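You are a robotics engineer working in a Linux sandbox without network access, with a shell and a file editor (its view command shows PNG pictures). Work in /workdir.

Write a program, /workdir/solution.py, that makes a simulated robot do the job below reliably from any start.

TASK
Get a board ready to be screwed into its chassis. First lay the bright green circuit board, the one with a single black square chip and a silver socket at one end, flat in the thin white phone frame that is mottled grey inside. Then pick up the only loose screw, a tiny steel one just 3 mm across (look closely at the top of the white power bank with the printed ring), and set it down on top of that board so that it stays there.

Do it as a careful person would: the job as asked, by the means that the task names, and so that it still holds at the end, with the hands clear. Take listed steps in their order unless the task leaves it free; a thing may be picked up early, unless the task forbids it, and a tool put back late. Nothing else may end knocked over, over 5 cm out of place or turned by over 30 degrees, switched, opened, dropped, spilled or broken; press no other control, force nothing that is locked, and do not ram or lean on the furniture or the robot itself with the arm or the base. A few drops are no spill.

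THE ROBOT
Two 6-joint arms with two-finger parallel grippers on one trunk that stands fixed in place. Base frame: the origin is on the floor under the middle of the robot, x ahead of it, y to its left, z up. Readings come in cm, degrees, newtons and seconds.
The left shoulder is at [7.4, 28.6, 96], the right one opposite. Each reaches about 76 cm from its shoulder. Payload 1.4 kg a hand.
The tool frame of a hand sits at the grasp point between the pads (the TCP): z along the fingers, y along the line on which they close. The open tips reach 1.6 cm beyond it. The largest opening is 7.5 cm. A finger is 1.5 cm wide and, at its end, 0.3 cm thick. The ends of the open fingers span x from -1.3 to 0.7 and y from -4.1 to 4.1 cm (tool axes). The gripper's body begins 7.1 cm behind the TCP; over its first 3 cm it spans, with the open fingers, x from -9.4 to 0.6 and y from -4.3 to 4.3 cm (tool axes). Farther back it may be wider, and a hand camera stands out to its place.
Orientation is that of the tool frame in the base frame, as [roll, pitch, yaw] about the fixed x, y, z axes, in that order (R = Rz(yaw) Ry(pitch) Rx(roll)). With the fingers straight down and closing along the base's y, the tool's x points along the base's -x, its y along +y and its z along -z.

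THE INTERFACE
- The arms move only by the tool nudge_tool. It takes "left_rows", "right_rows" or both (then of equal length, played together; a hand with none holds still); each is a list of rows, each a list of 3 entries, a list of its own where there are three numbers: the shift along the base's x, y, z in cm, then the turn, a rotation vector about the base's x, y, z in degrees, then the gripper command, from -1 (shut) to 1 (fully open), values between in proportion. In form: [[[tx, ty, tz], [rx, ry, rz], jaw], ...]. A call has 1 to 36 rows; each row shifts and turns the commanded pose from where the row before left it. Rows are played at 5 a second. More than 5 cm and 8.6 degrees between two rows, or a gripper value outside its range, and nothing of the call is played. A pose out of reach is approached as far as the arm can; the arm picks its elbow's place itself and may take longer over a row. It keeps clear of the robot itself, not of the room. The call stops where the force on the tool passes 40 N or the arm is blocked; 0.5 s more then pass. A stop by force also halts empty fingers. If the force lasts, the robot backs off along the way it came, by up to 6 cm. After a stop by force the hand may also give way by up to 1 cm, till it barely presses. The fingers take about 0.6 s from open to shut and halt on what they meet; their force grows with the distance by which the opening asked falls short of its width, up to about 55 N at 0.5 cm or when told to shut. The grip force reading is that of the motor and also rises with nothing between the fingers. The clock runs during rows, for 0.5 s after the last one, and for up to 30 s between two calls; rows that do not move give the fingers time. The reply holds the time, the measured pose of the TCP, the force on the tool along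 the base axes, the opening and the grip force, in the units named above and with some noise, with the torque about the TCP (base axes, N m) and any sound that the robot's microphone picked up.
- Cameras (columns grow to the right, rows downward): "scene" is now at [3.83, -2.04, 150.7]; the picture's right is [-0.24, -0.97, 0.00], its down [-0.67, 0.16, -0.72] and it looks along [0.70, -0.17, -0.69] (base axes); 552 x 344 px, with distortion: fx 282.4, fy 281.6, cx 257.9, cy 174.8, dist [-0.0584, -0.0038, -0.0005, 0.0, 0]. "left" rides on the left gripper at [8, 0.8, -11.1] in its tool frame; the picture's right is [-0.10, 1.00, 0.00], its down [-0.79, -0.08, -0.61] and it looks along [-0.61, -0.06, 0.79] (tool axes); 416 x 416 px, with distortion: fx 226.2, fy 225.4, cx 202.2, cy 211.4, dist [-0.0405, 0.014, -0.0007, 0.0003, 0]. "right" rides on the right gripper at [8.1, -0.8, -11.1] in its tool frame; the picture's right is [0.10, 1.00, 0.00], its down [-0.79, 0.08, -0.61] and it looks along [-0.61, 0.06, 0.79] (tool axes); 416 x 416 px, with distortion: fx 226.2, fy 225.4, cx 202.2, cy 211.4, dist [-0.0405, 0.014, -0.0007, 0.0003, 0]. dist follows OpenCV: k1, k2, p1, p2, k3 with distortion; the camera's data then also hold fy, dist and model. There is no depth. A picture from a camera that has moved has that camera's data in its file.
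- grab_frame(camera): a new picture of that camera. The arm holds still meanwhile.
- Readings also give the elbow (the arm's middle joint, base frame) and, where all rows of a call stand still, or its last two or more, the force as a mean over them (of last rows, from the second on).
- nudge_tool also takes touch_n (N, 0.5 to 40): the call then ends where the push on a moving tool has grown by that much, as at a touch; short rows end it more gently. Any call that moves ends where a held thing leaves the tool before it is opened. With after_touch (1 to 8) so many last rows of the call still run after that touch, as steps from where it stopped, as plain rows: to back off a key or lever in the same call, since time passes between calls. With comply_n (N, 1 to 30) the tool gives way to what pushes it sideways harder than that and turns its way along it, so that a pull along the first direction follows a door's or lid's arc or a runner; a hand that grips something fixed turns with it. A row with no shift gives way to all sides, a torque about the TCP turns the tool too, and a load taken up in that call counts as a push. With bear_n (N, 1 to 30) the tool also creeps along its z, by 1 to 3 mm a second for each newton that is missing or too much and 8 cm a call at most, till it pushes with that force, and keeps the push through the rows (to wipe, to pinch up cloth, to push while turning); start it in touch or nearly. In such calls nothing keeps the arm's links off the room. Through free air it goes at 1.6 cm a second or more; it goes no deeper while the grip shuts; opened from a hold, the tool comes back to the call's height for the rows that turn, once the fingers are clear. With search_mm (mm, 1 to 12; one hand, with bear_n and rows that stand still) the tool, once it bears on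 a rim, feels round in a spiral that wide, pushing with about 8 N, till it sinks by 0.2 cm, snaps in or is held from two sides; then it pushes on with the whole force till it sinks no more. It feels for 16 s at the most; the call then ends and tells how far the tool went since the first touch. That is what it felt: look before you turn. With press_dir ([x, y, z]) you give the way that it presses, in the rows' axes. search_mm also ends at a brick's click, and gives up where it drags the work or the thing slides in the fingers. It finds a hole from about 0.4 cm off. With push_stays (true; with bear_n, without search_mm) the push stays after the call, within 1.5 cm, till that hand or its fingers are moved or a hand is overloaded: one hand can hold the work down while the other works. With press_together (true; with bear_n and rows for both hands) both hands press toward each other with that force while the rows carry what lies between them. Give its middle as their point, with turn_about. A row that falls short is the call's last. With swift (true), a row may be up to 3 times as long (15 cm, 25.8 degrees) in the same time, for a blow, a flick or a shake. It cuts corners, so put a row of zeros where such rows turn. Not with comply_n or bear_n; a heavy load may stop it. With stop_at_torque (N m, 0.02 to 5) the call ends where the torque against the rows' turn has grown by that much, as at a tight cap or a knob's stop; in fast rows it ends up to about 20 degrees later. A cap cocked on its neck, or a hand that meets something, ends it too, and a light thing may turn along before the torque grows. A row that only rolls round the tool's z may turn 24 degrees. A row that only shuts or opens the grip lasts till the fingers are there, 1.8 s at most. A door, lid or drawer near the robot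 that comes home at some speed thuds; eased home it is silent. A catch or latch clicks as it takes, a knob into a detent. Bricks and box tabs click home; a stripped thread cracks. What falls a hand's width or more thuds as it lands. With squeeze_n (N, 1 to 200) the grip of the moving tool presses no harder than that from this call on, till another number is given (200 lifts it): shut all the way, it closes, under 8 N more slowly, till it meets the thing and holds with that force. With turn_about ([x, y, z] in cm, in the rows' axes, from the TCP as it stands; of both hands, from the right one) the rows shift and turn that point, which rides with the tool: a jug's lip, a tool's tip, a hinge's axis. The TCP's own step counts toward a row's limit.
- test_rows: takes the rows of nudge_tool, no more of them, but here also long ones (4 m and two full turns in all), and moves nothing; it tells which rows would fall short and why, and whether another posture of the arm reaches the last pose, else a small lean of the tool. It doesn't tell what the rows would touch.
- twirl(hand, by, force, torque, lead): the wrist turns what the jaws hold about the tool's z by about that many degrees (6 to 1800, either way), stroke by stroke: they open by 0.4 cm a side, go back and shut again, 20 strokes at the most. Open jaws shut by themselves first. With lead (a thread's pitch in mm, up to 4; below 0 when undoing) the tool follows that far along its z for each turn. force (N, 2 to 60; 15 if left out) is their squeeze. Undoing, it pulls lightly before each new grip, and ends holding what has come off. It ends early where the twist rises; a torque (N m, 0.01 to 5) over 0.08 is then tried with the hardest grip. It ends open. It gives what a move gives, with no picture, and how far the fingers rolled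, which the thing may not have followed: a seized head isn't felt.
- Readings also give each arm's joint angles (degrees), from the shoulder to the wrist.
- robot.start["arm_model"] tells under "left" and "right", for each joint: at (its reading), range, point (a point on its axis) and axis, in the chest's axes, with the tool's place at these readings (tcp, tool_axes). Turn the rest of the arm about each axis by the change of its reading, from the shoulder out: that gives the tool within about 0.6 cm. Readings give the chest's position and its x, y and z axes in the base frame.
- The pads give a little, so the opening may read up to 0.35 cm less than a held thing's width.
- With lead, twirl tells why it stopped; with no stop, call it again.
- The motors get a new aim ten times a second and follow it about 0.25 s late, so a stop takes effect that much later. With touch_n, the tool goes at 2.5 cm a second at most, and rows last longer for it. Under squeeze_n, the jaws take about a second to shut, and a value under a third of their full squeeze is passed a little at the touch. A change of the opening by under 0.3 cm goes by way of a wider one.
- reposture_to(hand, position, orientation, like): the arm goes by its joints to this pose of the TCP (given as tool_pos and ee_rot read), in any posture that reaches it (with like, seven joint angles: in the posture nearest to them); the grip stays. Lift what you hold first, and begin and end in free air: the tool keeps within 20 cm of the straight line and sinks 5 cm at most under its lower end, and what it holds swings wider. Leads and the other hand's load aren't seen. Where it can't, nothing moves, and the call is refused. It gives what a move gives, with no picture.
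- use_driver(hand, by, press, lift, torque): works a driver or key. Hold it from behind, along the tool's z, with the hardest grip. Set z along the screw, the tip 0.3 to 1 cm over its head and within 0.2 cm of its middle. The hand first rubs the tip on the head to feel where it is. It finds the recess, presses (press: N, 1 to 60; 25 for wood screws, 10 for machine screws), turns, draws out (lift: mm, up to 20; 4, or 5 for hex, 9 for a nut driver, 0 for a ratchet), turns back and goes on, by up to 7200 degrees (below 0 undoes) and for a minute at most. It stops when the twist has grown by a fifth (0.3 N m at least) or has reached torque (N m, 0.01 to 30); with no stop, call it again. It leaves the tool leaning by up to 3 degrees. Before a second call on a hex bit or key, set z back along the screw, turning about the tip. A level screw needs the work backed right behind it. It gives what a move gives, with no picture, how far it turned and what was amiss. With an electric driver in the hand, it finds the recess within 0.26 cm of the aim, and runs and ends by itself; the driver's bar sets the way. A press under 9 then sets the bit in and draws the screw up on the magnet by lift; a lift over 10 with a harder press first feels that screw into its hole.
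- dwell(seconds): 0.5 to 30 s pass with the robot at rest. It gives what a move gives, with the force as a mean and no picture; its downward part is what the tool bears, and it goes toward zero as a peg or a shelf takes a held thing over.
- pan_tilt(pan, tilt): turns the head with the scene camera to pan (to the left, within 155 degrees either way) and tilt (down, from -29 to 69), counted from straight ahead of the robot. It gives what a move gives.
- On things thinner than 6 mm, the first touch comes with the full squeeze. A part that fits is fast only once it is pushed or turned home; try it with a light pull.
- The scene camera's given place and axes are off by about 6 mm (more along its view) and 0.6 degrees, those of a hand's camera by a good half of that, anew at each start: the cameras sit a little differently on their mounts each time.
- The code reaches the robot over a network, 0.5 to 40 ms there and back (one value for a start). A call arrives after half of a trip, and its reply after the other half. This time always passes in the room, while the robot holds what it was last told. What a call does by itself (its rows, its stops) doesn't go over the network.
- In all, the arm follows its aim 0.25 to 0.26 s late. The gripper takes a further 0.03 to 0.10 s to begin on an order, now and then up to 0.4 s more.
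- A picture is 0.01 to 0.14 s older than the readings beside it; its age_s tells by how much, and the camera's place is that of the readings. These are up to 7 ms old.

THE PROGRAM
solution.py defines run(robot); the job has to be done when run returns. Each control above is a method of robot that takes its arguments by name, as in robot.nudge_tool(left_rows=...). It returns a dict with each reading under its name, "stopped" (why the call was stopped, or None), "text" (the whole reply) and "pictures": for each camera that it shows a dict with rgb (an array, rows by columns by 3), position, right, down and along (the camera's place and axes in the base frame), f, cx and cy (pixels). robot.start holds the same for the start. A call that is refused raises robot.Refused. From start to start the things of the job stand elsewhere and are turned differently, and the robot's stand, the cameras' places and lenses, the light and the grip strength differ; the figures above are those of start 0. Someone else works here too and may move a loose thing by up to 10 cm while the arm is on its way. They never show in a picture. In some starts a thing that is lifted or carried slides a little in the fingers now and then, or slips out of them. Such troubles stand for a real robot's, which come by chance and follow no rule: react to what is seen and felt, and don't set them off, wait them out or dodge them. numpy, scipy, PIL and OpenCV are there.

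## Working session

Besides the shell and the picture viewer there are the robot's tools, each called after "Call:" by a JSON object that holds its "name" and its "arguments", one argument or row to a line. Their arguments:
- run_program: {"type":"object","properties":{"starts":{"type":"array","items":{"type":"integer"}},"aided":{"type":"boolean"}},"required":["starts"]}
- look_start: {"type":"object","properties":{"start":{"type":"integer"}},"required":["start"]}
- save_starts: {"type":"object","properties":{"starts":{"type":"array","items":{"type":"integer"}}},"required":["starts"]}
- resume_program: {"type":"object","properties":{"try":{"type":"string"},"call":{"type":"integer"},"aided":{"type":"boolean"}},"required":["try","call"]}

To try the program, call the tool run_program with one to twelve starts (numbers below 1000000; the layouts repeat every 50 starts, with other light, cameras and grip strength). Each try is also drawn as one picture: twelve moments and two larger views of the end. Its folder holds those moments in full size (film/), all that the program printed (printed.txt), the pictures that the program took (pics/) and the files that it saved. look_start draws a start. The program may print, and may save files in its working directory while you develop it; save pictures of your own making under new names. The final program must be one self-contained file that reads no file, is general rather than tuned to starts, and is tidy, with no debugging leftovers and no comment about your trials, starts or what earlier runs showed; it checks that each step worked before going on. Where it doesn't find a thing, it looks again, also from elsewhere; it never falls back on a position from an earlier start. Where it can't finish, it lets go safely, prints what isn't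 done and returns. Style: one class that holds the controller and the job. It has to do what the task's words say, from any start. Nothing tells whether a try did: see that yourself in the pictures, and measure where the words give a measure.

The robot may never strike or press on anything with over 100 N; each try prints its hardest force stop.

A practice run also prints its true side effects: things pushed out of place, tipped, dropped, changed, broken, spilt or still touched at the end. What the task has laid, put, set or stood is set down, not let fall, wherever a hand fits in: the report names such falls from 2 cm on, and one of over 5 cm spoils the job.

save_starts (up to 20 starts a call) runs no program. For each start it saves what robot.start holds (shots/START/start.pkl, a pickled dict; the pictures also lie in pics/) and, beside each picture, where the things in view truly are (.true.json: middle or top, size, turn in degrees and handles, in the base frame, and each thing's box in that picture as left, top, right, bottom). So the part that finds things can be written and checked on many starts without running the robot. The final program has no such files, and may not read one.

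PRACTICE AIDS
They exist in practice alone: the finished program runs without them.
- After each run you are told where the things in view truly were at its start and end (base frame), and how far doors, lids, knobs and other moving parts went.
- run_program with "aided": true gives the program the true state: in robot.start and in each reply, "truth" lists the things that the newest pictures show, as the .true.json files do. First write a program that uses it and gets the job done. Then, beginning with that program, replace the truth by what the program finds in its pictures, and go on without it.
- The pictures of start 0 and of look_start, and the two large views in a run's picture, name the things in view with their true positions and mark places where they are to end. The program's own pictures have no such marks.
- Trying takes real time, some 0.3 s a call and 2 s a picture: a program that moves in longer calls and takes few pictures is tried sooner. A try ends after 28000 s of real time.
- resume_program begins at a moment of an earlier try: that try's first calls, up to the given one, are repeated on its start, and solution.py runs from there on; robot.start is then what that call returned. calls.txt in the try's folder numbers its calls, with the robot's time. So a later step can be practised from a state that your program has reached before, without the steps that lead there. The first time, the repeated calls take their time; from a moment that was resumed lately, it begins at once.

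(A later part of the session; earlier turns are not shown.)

```bash
cd /workdir && ls && wc -l src/*.py && cat build.sh && cat src/a_head.py src/b_kin.py
```

```text
__pycache__
build.sh
pics
runs
shots
solution.py
src
src_old1
start0
tools
view
  120 src/a_head.py
  235 src/b_kin.py
  193 src/c_vis.py
   90 src/d_find.py
   60 src/dev.py
  138 src/e_board.py
   69 src/f_screw.py
   37 src/g_job.py
  942 total
#!/bin/bash
cd /workdir; cat src/[a-g]_*.py "$@" > solution.py; python3 -m py_compile solution.py
"""Lay the green board in the phone frame, then set the loose screw down on the board.

Lengths are in cm and angles in degrees. A pose is a 4 x 4 matrix in the base frame, and the
pose of a hand is taken midway between the ends of its fingers. The arms' readings are off by
some degrees, so every close look at a thing that lies flat also tells how the hand truly stands.
"""
import itertools
from contextlib import suppress
from types import SimpleNamespace

import cv2
import numpy as np
from scipy.ndimage import map_coordinates, median_filter
from scipy.optimize import least_squares
from scipy.spatial.transform import Rotation

HANDS = ("left", "right")
JOINTS = [0, 1, 3, 4, 5, 6]
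BENCH_HEIGHT = 76.0
TIP_BEYOND_TCP = 1.6
WIDEST_OPENING = 7.5
TIP_CORNERS = np.array([[0.6, 0, 0], [-0.46, 0, 0]])
POISE_HEIGHT = 1.2
STEEPEST_LEAN = 47
CELL = 0.05

BOARD = SimpleNamespace(name="board", length=9.0, width=6.0, height=0.16, corner=0.4)
SOCKET = SimpleNamespace(foot=(3.8, 0, 0.16), length=1.35, width=1.0)
CHIP = (-2.6, 0, 0.25)
FRAME = SimpleNamespace(name="frame", length=14.9, width=7.3, height=0.6, corner=1.4)
BANK = SimpleNamespace(name="power bank", length=19.0, width=8.0, height=1.8, corner=1.4)
BUTTON_CORNERS = np.array([[-8.1, -2.5, 1.8], [8.1, 2.5, 1.8]])
SCREW = SimpleNamespace(name="screw", width=0.3, height=0.3, squeeze=8, lift=1.5)

# Outline of a finger as its own hand's camera sees it; y counts from the finger's pad.
FINGER = np.array([
    [-3.41, 0.0, -4.19], [-2.24, 0.0, -2.30], [-1.13, 0.0, -0.80], [-0.46, 0.0, -0.15],
    [0.64, 0.0, -0.16], [0.5, 0.35, 0.0], [0.5, 0.53, -1.02], [0.5, 0.82, -2.64],
    [0.5, 1.64, -4.62], [0.5, 2.36, -6.35]])


def pose(position=(0, 0, 0), turn=(0, 0, 0)):
    """The pose with this position and rotation vector."""
    matrix = np.eye(4)
    matrix[:3, :3] = cv2.Rodrigues(np.radians(np.asarray(turn, float)))[0]
    matrix[:3, 3] = position
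    return matrix


def turn_of(matrix):
    return Rotation.from_matrix(matrix[:3, :3]).as_rotvec(degrees=True)


def yaw_of(matrix):
    return np.degrees(np.arctan2(matrix[1, 0], matrix[0, 0]))


def wrap(angle, period=360):
    return (angle + period / 2) % period - period / 2


def inverse(matrix):
    return np.linalg.inv(matrix)


def apply(matrix, points):
    return np.asarray(points, float) @ matrix[:3, :3].T + matrix[:3, 3]


def about(point, turn):
    """The motion that turns everything about this point."""
    return pose(point, turn) @ pose(-np.asarray(point, float))


def raised(matrix, height):
    return pose((0, 0, height)) @ matrix


def hand_pose(point, yaw=0.0, lean=0.0):
    """Fingers down on the point with the camera facing along yaw; lean swings the wrist back."""
    return pose(point, (0, 0, yaw)) @ pose(turn=(0, 180 - lean, 0))


def resting_pose(point, yaw, lean):
    """Like hand_pose, but resting at the point's height, with the part of the pads that comes lowest around it."""
    hand = hand_pose(point, yaw, lean) @ pose((-min(0.15 + lean / 75, 0.55), 0, 0))
    return raised(hand, point[2] - apply(hand, TIP_CORNERS)[:, 2].min())


def distance_outside(thing, place, points):
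    """How far points lie outside a thing's outline, seen from above; negative inside it."""
    beyond = np.abs(apply(inverse(place), points)[..., :2]) - [thing.length / 2, thing.width / 2] + thing.corner
    return np.linalg.norm(beyond.clip(0), axis=-1) + beyond.max(-1).clip(max=0) - thing.corner


def blur(image, sigma):
    return cv2.GaussianBlur(image.astype(np.float32), (0, 0), sigma / CELL)


def grow(image, radius):
    disc = cv2.getStructuringElement(cv2.MORPH_ELLIPSE, (2 * round(radius / CELL) + 1,) * 2)
    return cv2.dilate(image.astype(np.float32), disc).astype(image.dtype)


def other_hand(hand):
    return HANDS[1 - HANDS.index(hand)]


def require(condition, trouble):
    if not condition:
        raise RuntimeError(trouble)


class Job:
    def __init__(self, robot):
        self.robot = robot
        self.state = robot.start
        self.arms = {hand: self.describe_arm(hand) for hand in HANDS}
        self.places = {}

    # ------------------------------------------------------------------ kinematics

    def describe_arm(self, hand):
        start = self.robot.start
        model = start["arm_model"][hand]
        chest = np.array(start["chest position"])
        axes = np.array(model["axis"])[JOINTS]
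        tool = pose(chest + model["tcp"], turn_of(np.array(model["tool_axes"]).T))
        return SimpleNamespace(
            at=np.array(model["at"])[JOINTS], range=np.array(model["range"])[JOINTS],
            points=np.array(model["point"])[JOINTS] + chest,
            axes=axes / np.linalg.norm(axes, axis=1, keepdims=True),
            tip=tool @ pose((0, 0, TIP_BEYOND_TCP)), aim=self.reading(hand), jaw=1.0,
            mount=inverse(self.reading(hand)) @ self.camera_pose(start["pictures"][hand]),
            mount_shift=np.zeros(3), errors=[], load=None, taken_at=None, shut_reading=0.0)

    def reading(self, hand):
        turn = Rotation.from_euler("xyz", self.state[hand + "_ee_rot"], degrees=True)
        tool = pose(self.state[hand + "_tool_pos"], turn.as_rotvec(degrees=True))
        return tool @ pose((0, 0, TIP_BEYOND_TCP))

    def error_near(self, hand, point):
        """The tilt and the height that the hand's readings lack there, going by the looks taken nearest."""
        samples = [(1e-9, np.zeros(4))] + [(1 / (np.linalg.norm(place - point) ** 4 + 50), error)
                                           for place, error in self.arms[hand].errors]
        return sum(weight * error for weight, error in samples) / sum(weight for weight, _ in samples)

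    def as_true(self, hand, read):
        error = self.error_near(hand, read[:3, 3])
        return raised(about(read[:3, 3], error[:3]) @ read, error[3])

    def as_read(self, hand, true):
        error = self.error_near(hand, true[:3, 3])
        return raised(about(true[:3, 3], -error[:3]) @ true, -error[3])

    def where(self, hand):
        return self.as_true(hand, self.reading(hand))

    def forward(self, hand, angles):
        """The hand's pose at these joint angles, and its Jacobian."""
        arm = self.arms[hand]
        chain, axes, points = np.eye(4), [], []
        for axis, point, change in zip(arm.axes, arm.points, angles - arm.at):
            axes.append(chain[:3, :3] @ axis)
            points.append(apply(chain, point))
            chain = chain @ about(point, axis * change)
        tip = chain @ arm.tip
        return tip, np.vstack([np.cross(axes, tip[:3, 3] - np.array(points)).T, np.array(axes).T])

    def solve(self, hand, target, margin=1.0):
        """Joint angles for a pose that keep a margin from the stops and from a straight elbow."""
        arm = self.arms[hand]
        low, high = arm.range[:, 0] + margin, arm.range[:, 1] - margin
        low[2] = 18 + 3 * margin
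        offset = target[:2, 3] - arm.points[0, :2]
        bearing = np.degrees(np.arctan2(offset[1], offset[0]))
        roll = wrap(np.degrees(np.arctan2(-target[0, 1], target[1, 1])) - bearing)
        angles = np.array([bearing * arm.axes[0, 2], 45, 75, 50, 90, -roll * arm.axes[0, 2]])
        weight = np.array([1, 1, 1, 20, 20, 20.0])
        previous = np.inf
        for step in range(40):
            angles = np.clip(angles, low, high)
            tip, jacobian = self.forward(hand, angles)
            error = weight * np.r_[target[:3, 3] - tip[:3, 3], np.radians(turn_of(target @ inverse(tip)))]
            size = np.linalg.norm(error)
            if size < 0.01:
                return angles
            if step > 5 and size > 0.95 * previous:
                break
            previous, jacobian = size, jacobian * weight[:, None]
            change = np.degrees(np.linalg.solve(jacobian.T @ jacobian + 0.3 * np.eye(6), jacobian.T @ error))
            angles = angles + change * min(1, 30 / np.abs(change).max())
        return None

    def reaches(self, hand, target, margin=4.0):
        return self.solve(hand, self.as_read(hand, target), margin) is not None

    def bearing(self, hand, point):
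        offset = point - self.arms[hand].points[0]
        return np.degrees(np.arctan2(offset[1], offset[0]))

    def nearer_hand(self, point):
        return min(HANDS, key=lambda hand: np.linalg.norm(point - self.arms[hand].points[0]))

    def swung(self, hand, start, height):
        """The pose after a turn of the shoulder alone that lifts the hand by this height."""
        angles = self.solve(hand, start, 0)
        twist = self.forward(hand, self.joint_angles(hand) if angles is None else angles)[1][:, 1]
        twist = twist * height / twist[2]
        return pose(twist[:3]) @ about(start[:3, 3], np.degrees(twist[3:])) @ start

    def above(self, hand, target, height):
        """A pose this far over the target; close to it, one that keeps the elbow as it will be down there."""
        if height > 3 and self.reaches(hand, raised(target, height)):
            return raised(target, height)
        return self.as_true(hand, self.swung(hand, self.as_read(hand, target), height))

    # ------------------------------------------------------------------ motion

    def play(self, hand, path, speed=15.0, rest=1, **options):
        """Lead the hand's aim through these poses (as read), at most at this speed in cm/s."""
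        arm = self.arms[hand]
        rows = []
        for target in path:
            shift = (target - arm.aim) @ [0, 0, -TIP_BEYOND_TCP, 1]
            turn = turn_of(target @ inverse(arm.aim))
            count = int(np.ceil(max(5 * np.linalg.norm(shift) / speed, np.linalg.norm(turn) / 8, 1e-6)))
            rows += [[(shift[:3] / count).tolist(), (turn / count).tolist(), arm.jaw]] * count
            arm.aim = target
        rows += [[[0, 0, 0], [0, 0, 0], arm.jaw]] * rest
        for first in range(0, len(rows), 36):
            self.state = self.robot.nudge_tool(**{hand + "_rows": rows[first:first + 36]}, **options)
            if self.state["stopped"]:
                break
        if self.state["stopped"] or "now the measured" in self.state["text"]:
            arm.aim = self.reading(hand)
        require(not self.state["stopped"], f"the {hand} hand stopped: {self.state['stopped']}")

    def set_jaw(self, hand, opening, **options):
        self.arms[hand].jaw = 2 * opening / WIDEST_OPENING - 1
        self.play(hand, [], rest=3, **options)

    def joint_angles(self, hand):
        return np.array(self.state[hand + "_joint angles"])[JOINTS]

    def travel(self, hand, target):
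        """Go to a pose in free air by way of the joints, never sinking below the straight line."""
        arm = self.arms[hand]
        goal = self.as_read(hand, target)
        end = self.solve(hand, goal)
        require(end is not None, f"the {hand} hand can't reach its goal")
        begin, height = self.joint_angles(hand), arm.aim[2, 3]
        count = int(np.abs(end - begin).max() / 5) + 1
        path = []
        for share in np.arange(1, count) / count:
            waypoint = self.forward(hand, begin + share * (end - begin))[0]
            path.append(raised(waypoint, max(0, height + share * (goal[2, 3] - height) - waypoint[2, 3])))
        self.play(hand, path + [goal], speed=9 if arm.load else 18)
        require(np.linalg.norm((goal - self.reading(hand))[:3, 3]) < 3.5, f"the {hand} hand fell short of its goal")

    def approach(self, hand, target, heights, sight):
        """Come down over a target by stages; at each, sight() tells anew where it is, till it stays put."""
        heights = list(heights)
        for _ in range(len(heights) + 5):
            expected = self.as_read(hand, target)
            self.travel(hand, self.above(hand, target, heights[0]))
            target = sight()
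            if np.linalg.norm((self.as_read(hand, target) - expected)[:3, 3]) < 0.3 * heights[0]:
                heights.pop(0)
            if not heights:
                return target
        require(False, f"the {hand} hand's target doesn't stay put")

    def land(self, hand, target, tolerance, depth, sight=None):
        """Bring the hand down on a surface, again till it rests within tolerance along and across its fingers."""
        drift = np.zeros(3)
        for _ in range(5):
            aim = pose(-drift) @ self.as_read(hand, target)
            self.poise(hand, aim, min(tolerance) / 2)
            self.touch_down(hand, aim[2, 3] - depth)
            drift += 0.7 * ((self.reading(hand) - aim)[:3, 3] * [1, 1, 0] - drift)
            target = sight() if sight else target
            miss = (self.where(hand) - target)[:2, 3]
            across = target[:2, 1] / np.linalg.norm(target[:2, 1])
            if abs(miss @ [across[1], -across[0]]) < tolerance[0] and abs(miss @ across) < tolerance[1]:
                return
            self.lift(hand, POISE_HEIGHT)
        require(False, f"the {hand} hand doesn't come down where it should")

    def poise(self, hand, goal, tolerance):
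        """Settle a shoulder's turn above the goal; a fading wiggle frees the joints from their friction."""
        aim = self.swung(hand, goal, POISE_HEIGHT)
        for _ in range(4):
            angles = self.solve(hand, aim, 0)
            require(angles is not None, f"the {hand} hand can't reach down there")
            wiggle = [angles + np.array([0.5, 0, -1.1, 0.7, 0.6, 0.7]) * (-1) ** k * (1 - k / 8) for k in range(8)]
            self.play(hand, [aim] * 3 + [self.forward(hand, each)[0] for each in wiggle] + [aim], speed=6)
            here = self.reading(hand)
            landing = self.swung(hand, here, goal[2, 3] - here[2, 3])
            shift, turn = (goal - landing)[:3, 3], turn_of(goal @ inverse(landing))
            if np.linalg.norm(shift) < tolerance and np.linalg.norm(turn) < 5 * tolerance:
                return
            aim = pose(0.7 * shift) @ about(aim[:3, 3], 0.7 * turn) @ aim

    def touch_down(self, hand, floor):
        """Lower the hand by the shoulder till it reads this height or trails its aim more than friction explains."""
        arm = self.arms[hand]
        step = POISE_HEIGHT
        for _ in range(20):
            self.play(hand, [self.swung(hand, arm.aim, -step)], speed=2.5)
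            here = self.reading(hand)
            lever = np.linalg.norm(here[:2, 3] - arm.points[0, :2])
            if here[2, 3] < floor:
                return
            if here[2, 3] - arm.aim[2, 3] > lever * np.radians(1.5):
                self.play(hand, [self.swung(hand, here, -lever * np.radians(0.6))])
                return
            step = np.clip(here[2, 3] - floor, 0.2, 0.35)
        require(False, f"the {hand} hand found no surface under it")

    def lift(self, hand, height):
        self.play(hand, [self.swung(hand, self.reading(hand), height + 0.7)], speed=4)

    def grasp(self, hand, thing):
        """Shut the fingers on the thing between them and lift it."""
        arm = self.arms[hand]
        self.set_jaw(hand, 0, squeeze_n=thing.squeeze)
        arm.load, arm.taken_at = thing, self.where(hand)
        if not self.holds(hand):
            self.release(hand)
            require(False, f"the fingers missed the {thing.name}")
        self.lift(hand, thing.lift)

    def holds(self, hand):
        arm = self.arms[hand]
        opening = self.state[hand + "_opening"] - arm.shut_reading
        return arm.load is not None and 0.9 * arm.load.width - 0.2 < opening < arm.load.width + 0.4

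    def release(self, hand):
        arm = self.arms[hand]
        self.set_jaw(hand, min(arm.load.width + 1.4, WIDEST_OPENING))
        arm.load = None
        self.lift(hand, 3)

    def park(self, hand):
        require(not self.holds(hand), f"the {hand} hand still holds something")
        target = hand_pose((27, 40 if hand == "left" else -42, 93))
        here = self.where(hand)
        if np.linalg.norm((target - here)[:3, 3]) > 4:
            if here[2, 3] < BENCH_HEIGHT + 6:
                self.lift(hand, BENCH_HEIGHT + 7 - here[2, 3])
            self.travel(hand, target)
        if self.arms[hand].jaw < 1:
            self.set_jaw(hand, WIDEST_OPENING)
```

```bash
cd /workdir && cat src/c_vis.py src/d_find.py
```

```text
    # ------------------------------------------------------------------ pictures

    @staticmethod
    def camera_pose(picture):
        axes = np.array([picture["right"], picture["down"], picture["along"]]).T
        return pose(picture["position"], turn_of(axes))

    @staticmethod
    def project(view, points):
        local = apply(inverse(view.camera), points)
        x, y = (local[..., i] / np.maximum(local[..., 2], 1e-3) for i in (0, 1))
        x, y = np.clip(x, -1.6, 1.6), np.clip(y, -1.6, 1.6)
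        lens, r2 = view.lens, x * x + y * y
        k1, k2, p1, p2, k3 = lens["dist"]
        radial = 1 + r2 * (k1 + r2 * (k2 + r2 * k3))
        return np.stack([lens["cx"] + lens["f"] * (x * radial + 2 * p1 * x * y + p2 * (r2 + 2 * x * x)),
                         lens["cy"] + lens["fy"] * (y * radial + p1 * (r2 + 2 * y * y) + 2 * p2 * x * y)], -1)

    @staticmethod
    def sample(image, pixels, mode="constant"):
        return map_coordinates(image, [pixels[..., 1], pixels[..., 0]], order=1, mode=mode)

    def view_of(self, camera, picture):
        """A picture with its camera's true pose and the pixels that the hand itself leaves free."""
        rgb = picture["rgb"].astype(np.float32)
        view = SimpleNamespace(name=camera, lens=picture, rgb=rgb, camera=self.camera_pose(picture),
                               free=np.ones(rgb.shape[:2], np.float32))
        view.pivot = view.camera[:3, 3]
        smooth = cv2.GaussianBlur(rgb, (0, 0), 0.8)
        view.green = np.clip((smooth[..., 1] - smooth[..., ::2].max(-1)) / (0.12 * smooth[..., 1] + 3), 0, 1)
        view.brown = cv2.dilate((smooth[..., 0] - smooth[..., 2]) / (smooth[..., 0] + 15), np.ones((3, 3)))
        if camera in HANDS:
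            arm = self.arms[camera]
            view.hand = self.as_true(camera, view.camera @ inverse(arm.mount))
            view.camera = view.hand @ pose(arm.mount_shift) @ arm.mount
            view.pivot = view.hand[:3, 3]
            for finger in self.finger_outlines(camera):
                self.hide(view, apply(view.hand, finger), 2)
            rack = [[0.6, y, z] for z, ys in ((-6.3, (-7, 0, 7)), (-11, (7, 0, -7))) for y in ys]
            self.hide(view, apply(view.hand, rack), 2)
        return view

    def look(self, camera):
        return self.view_of(camera, self.robot.grab_frame(camera=camera)["pictures"][camera])

    def hide(self, view, polygon, margin):
        pixels = [np.round(self.project(view, polygon)).astype(np.int32)]
        cv2.fillPoly(view.free, pixels, 0)
        cv2.polylines(view.free, pixels, True, 0, 2 * margin + 1)

    def finger_outlines(self, hand):
        finger = FINGER + [0, self.state[hand + "_opening"] / 2, 0]
        return finger, finger * [1, -1, 1]

    def find_edges(self, view, points, directions, strength, reach):
        """Across each point of an outline, the subpixel place where strength(profile) peaks."""
        pixels = self.project(view, points)
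        along = self.project(view, points + 0.01 * directions) - pixels
        normals = along[:, ::-1] * [1, -1] / (np.linalg.norm(along, axis=1, keepdims=True) + 1e-12)
        steps = np.arange(-reach - 1, reach + 1.01, 0.25)
        lines = pixels[:, None] + normals[:, None] * steps[:, None]
        profile = np.stack([self.sample(view.rgb[..., i], lines) for i in range(3)], -1)
        jump = strength(profile[:, :-8], profile[:, 8:], np.stack([lines[:, :-8], lines[:, 8:]]))
        steps = steps[4:-4]
        peak = jump.max(1)
        weight = np.clip(jump - peak[:, None] / 2, 0, None) * (np.abs(steps - steps[jump.argmax(1), None]) < 2.5)
        offsets = (weight * steps).sum(1) / (weight.sum(1) + 1e-9)
        return pixels + normals * offsets[:, None], normals, peak

    def calibrate_mount(self, hand, picture):
        """Find how the camera sits on the hand from where it sees the open fingers."""
        arm = self.arms[hand]
        points, directions = [], []
        for finger in self.finger_outlines(hand):
            for a, b in zip(finger[:-1], finger[1:]):
                for share in np.arange(0.1, 1, 0.2):
                    points.append(a + share * (b - a))
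                    directions.append(b - a)
        points, directions = np.array(points), np.array(directions)
        view = SimpleNamespace(lens=picture, rgb=cv2.GaussianBlur(picture["rgb"].astype(np.float32), (0, 0), 0.7))

        def contrast(inner, outer, _):
            change = inner - outer
            return np.hypot(change.mean(-1), 2.5 * (change[..., 0] - change[..., 2]))

        def misses(shift):
            view.camera = pose(shift) @ arm.mount
            return ((self.project(view, points) - edges) * normals).sum(1)[peak > 14]

        best = np.inf
        for across in ((0, 0, 0), (0.4, 0, 0.3), (-0.4, 0, -0.3), (0, 0.4, 0), (0, -0.4, 0)):
            shift = np.array(across, float)
            for reach in (8, 5, 3, 3):
                view.camera = pose(shift) @ arm.mount
                edges, normals, peak = self.find_edges(view, points, directions, contrast, reach)
                shift = least_squares(lambda s: np.r_[misses(s), s], shift, loss="cauchy", f_scale=0.5).x
            cost = -np.exp(-misses(shift) ** 2).sum()
            if cost < best:
                best, arm.mount_shift = cost, shift

    @staticmethod
    def rim_of(thing, height=0.0):
        corners = np.array([[1, 1], [-1, 1], [-1, -1], [1, -1]]) * [thing.length / 2, thing.width / 2]
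        return np.c_[corners, np.full(4, height)]

    def fit_outline(self, view, thing, guess, slack=(2.0, 0.5), reaches=(8, 4, 2, 2)):
        """Fit a thing's pose to its outline; slack is how far its tilt and height may differ from the guess."""
        corners = self.rim_of(thing)
        points, directions = [], []
        for a, b in zip(corners, np.roll(corners, -1, 0)):
            length = np.linalg.norm(b - a)
            for distance in np.linspace(thing.corner, length - thing.corner, 24):
                points.append(a + (b - a) * distance / length)
                directions.append((b - a) / length)
        points, directions = np.array(points), np.array(directions)
        inside = self.project(view, apply(guess, 0.6 * points + [0, 0, thing.height]))
        green = np.median(self.sample(view.rgb[..., 1], inside, "nearest"))
        tint = np.percentile(self.sample(view.brown, inside, "nearest"), 35)

        def step_out(outer, inner, lines):
            if thing is BOARD:
                jump = (inner - outer) @ [-1, 1, 0] / (0.07 * green + 3)
            else:
                jump = (inner - outer) @ [-0.6, 0, 1] / (0.1 * np.percentile(outer[..., 0], 20, axis=1, keepdims=True) + 2)
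                jump = jump * (self.sample(view.brown, 1.5 * lines[0] - 0.5 * lines[1]) > tint + 0.09)
                white = inner.min(-1)
                rim = (white - outer.min(-1)) / 10 * (white / white.max(1, keepdims=True).clip(1)) ** 5
                jump = np.where(faces_camera[:, None] & (reach < 9), rim, jump)
            return np.where((self.sample(view.free, lines) > 0.99).all(0), jump, 0)

        def moved(change):
            return pose(change[3:]) @ about(view.pivot, change[:3]) @ guess

        def misses(change):
            return ((self.project(view, apply(moved(change), points)) - edges) * normals).sum(1)

        change = np.zeros(6)
        for reach in reaches:
            eye = apply(inverse(moved(change)), view.camera[:3, 3])
            faces_camera = np.cross(eye - points, directions)[:, 2] > 0
            points[:, 2] = np.where(faces_camera & (thing is BOARD), 0, thing.height)
            edges, normals, peak = self.find_edges(view, apply(moved(change), points),
                                                   directions @ moved(change)[:3, :3].T, step_out, reach)
            found = peak > 1
            if found.sum() < 12:
                return None
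            prior = 0.8 / np.array([slack[0], slack[0], 60, 30, 30, slack[1]])
            fit = least_squares(lambda c: np.r_[misses(c)[found], c * prior], change,
                                loss="soft_l1" if reach > 2 else "cauchy", f_scale=0.5)
            change = fit.x
        pixels = self.project(view, apply(moved(change), points))
        visible = self.sample(cv2.erode(view.free, np.ones((5, 5))), pixels) > 0.99
        if thing is not BOARD:
            visible &= self.sample(view.green, pixels) < 0.9
        good = found & visible & (np.abs(misses(change)) < 1.0)
        return SimpleNamespace(pose=moved(change), support=good.sum() / max(visible.sum(), 1), seen=good.mean(),
                               sides=good.reshape(4, -1).sum(1), edges=edges[good],
                               strain=np.abs(change[[0, 1, 5]] / [slack[0], slack[0], slack[1]]).max())

    def guess_places(self, view, thing, centre, radius, base, count=4):
        """The likeliest poses of a thing, from a picture redrawn as seen from straight above."""
        cell = 0.35
        steps = np.arange(-radius - thing.length / 2, radius + thing.length / 2, cell)
        x, y = np.meshgrid(centre[0] + steps, centre[1] + steps)
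        pixels = self.project(view, np.stack([x, y, np.full_like(x, base + thing.height / 2)], -1))
        known = self.sample(view.free, pixels) > 0.99
        if known.sum() < 100:
            return []
        rgb = np.stack([self.sample(view.rgb[..., i], pixels) for i in range(3)], -1)
        alike = self.sample(view.green, pixels)
        if thing is not BOARD:
            wood = np.percentile(rgb[..., 2][known], 35)
            pale = np.clip((rgb.min(-1) / (wood + 1) - 1.25) / 0.6, 0, 1)
            alike = np.maximum(pale, alike) if thing is FRAME else pale
        evidence = np.where(known, alike - 0.5, 0).astype(np.float32)
        span = np.arange(-int(thing.length * 0.6 / cell) - 3, int(thing.length * 0.6 / cell) + 4) * cell
        u, v = np.meshgrid(span, span)
        yaws, scores = np.arange(0, 180, 6), []
        for yaw in np.radians(yaws):
            outside = np.maximum(np.abs(u * np.cos(yaw) + v * np.sin(yaw)) - thing.length / 2,
                                 np.abs(v * np.cos(yaw) - u * np.sin(yaw)) - thing.width / 2)
            inner, ring = outside < -0.2, (outside > 0.3) & (outside < 1.5)
            kernel = (inner / inner.sum() - ring / ring.sum()).astype(np.float32)
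            scores.append(cv2.filter2D(evidence, -1, kernel, borderType=cv2.BORDER_CONSTANT))
        score, yaw = np.max(scores, 0), yaws[np.argmax(scores, 0)]
        score[np.hypot(x - centre[0], y - centre[1]) > radius] = 0
        guesses = []
        while len(guesses) < count and score.max() > 0.3:
            best = np.unravel_index(score.argmax(), score.shape)
            guesses.append((score[best], pose((x[best], y[best], base), (0, 0, yaw[best]))))
            score[np.hypot(x - x[best], y - y[best]) < 4] = 0
        return guesses

    # ------------------------------------------------------------------ finding things

    def survey(self):
        """With both hands out of the way, note where the head camera sees the three things."""
        for hand in HANDS:
            self.park(hand)
        self.places.pop(BOARD.name, None)
        for pan, tilt in ((-4, 54), (-25, 60), (18, 60), (-4, 42)):
            self.state = self.robot.pan_tilt(pan=pan, tilt=tilt)
            view = self.bench_view = self.look("scene")
            for thing in (BANK, FRAME, BOARD):
                ranked = []
                for score, guess in self.guess_places(view, thing, (52, -4), 42, BENCH_HEIGHT):
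                    view.pivot = guess[:3, 3]
                    fit = self.fit_outline(view, thing, guess, (0.3, 0.3), (3, 2, 2))
                    if score > 0.6 and fit and fit.support > 0.78 and fit.strain < 15:
                        ranked.append((score + fit.support - fit.strain / 200, guess[:3, 3], yaw_of(fit.pose)))
                if ranked:
                    _, position, yaw = max(ranked, key=lambda entry: entry[0])
                    self.places[thing.name] = pose(position, (0, 0, yaw))
                    if thing is BOARD:
                        self.places[BOARD.name] = self.socket_ahead(view, self.places[BOARD.name])
                    if thing is BANK:
                        self.hide(view, apply(self.places[BANK.name], self.rim_of(BANK, 1.0)), 0)
            missing = [thing.name for thing in (BANK, FRAME, BOARD) if thing.name not in self.places]
            if not missing:
                return
        require(False, "not found on the bench: " + ", ".join(missing))

    def best_fit(self, view, thing, guess, slack, radius=13.0):
        """The best fit of a thing's outline at or around a guess, or None."""
        others = self.guess_places(view, thing, guess[:2, 3], radius, guess[2, 3], 2) if radius else []
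        rival = FRAME if thing is BANK else BANK
        guesses = [guess] + [other @ pose(turn=(0, 0, 180 * round((yaw_of(guess) - yaw_of(other)) / 180)))
                             for _, other in others
                             if distance_outside(rival, self.places[rival.name], other[:3, 3]) > 0]
        fits = [self.fit_outline(view, thing, each, slack, reaches)
                for each in guesses for reaches in ((5, 3, 2, 2), (24, 14, 8, 5, 3, 2))]

        def credible(fit):
            if np.linalg.norm((fit.pose - guess)[:3, 3]) < 0.7 and fit.strain < 1.5:
                return fit.support > 0.5 and fit.seen > 0.2
            return fit.support > 0.75 and fit.seen > 0.3 and fit.strain < 4 and (fit.sides > 4).sum() >= 3

        fits = [fit for fit in fits if fit and credible(fit)]
        return max(fits, key=lambda fit: fit.seen + fit.support - 0.03 * fit.strain, default=None)

    def spot(self, view, thing, radius=13.0):
        """Find a flat-lying thing in a hand's picture, and learn from it how the hand truly stands."""
        arm = self.arms[view.name]
        last = self.places[thing.name]
        known = any(np.linalg.norm(place - view.pivot) < 10 for place, _ in arm.errors)
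        fit = self.best_fit(view, thing, raised(last, BENCH_HEIGHT - last[2, 3]),
                            (1.5, 0.5) if known else (4.0, 1.2), radius)
        require(fit, f"the {view.name} hand's camera doesn't find the {thing.name}")
        tilt = np.degrees(np.cross(fit.pose[:3, 2], [0, 0, 1]))
        levelling = about(view.pivot, tilt)
        sag = BENCH_HEIGHT - (levelling @ fit.pose)[2, 3]
        levelling = raised(levelling, sag)
        error = self.error_near(view.name, view.pivot) + np.r_[tilt, sag]
        view.camera, view.hand = levelling @ view.camera, levelling @ view.hand
        view.pivot = view.hand[:3, 3]
        arm.errors = [entry for entry in arm.errors if np.linalg.norm(entry[0] - view.pivot) > 9]
        arm.errors.append((view.pivot, error))
        place = levelling @ fit.pose
        self.places[thing.name] = pose(place[:3, 3], (0, 0, yaw_of(place)))
        return self.places[thing.name]

    def viewpoint(self, hand, point, ahead, yaw=None, least_lean=10):
        """A pose within reach that has the point at this place in the hand's own axes."""
        bearing = self.bearing(hand, point)
        for facing in (bearing if yaw is None else yaw, bearing):
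            for lean in range(least_lean, 52, 4):
                target = hand_pose(point, facing, lean) @ pose(-np.asarray(ahead, float))
                if self.reaches(hand, target, 7):
                    return target
        require(False, f"the {hand} hand can't get a view there")

    def inspect(self, hand, thing, ahead=(1.5, 0, 9), yaw=None, least_lean=10):
        """Take a good look at a thing from above, moving again if it isn't where it was thought to be."""
        self.park(other_hand(hand))
        for turn in (0, 0, 25, -25):
            point = np.r_[self.places[thing.name][:2, 3], BENCH_HEIGHT + thing.height]
            facing = (self.bearing(hand, point) if yaw is None else yaw) + turn
            self.travel(hand, self.viewpoint(hand, point, ahead, facing, least_lean))
            view = self.look(hand)
            with suppress(RuntimeError):
                if np.linalg.norm(self.spot(view, thing)[:2, 3] - point[:2]) < 2.5:
                    return view
        require(False, f"the {hand} hand's camera doesn't find the {thing.name}")
```

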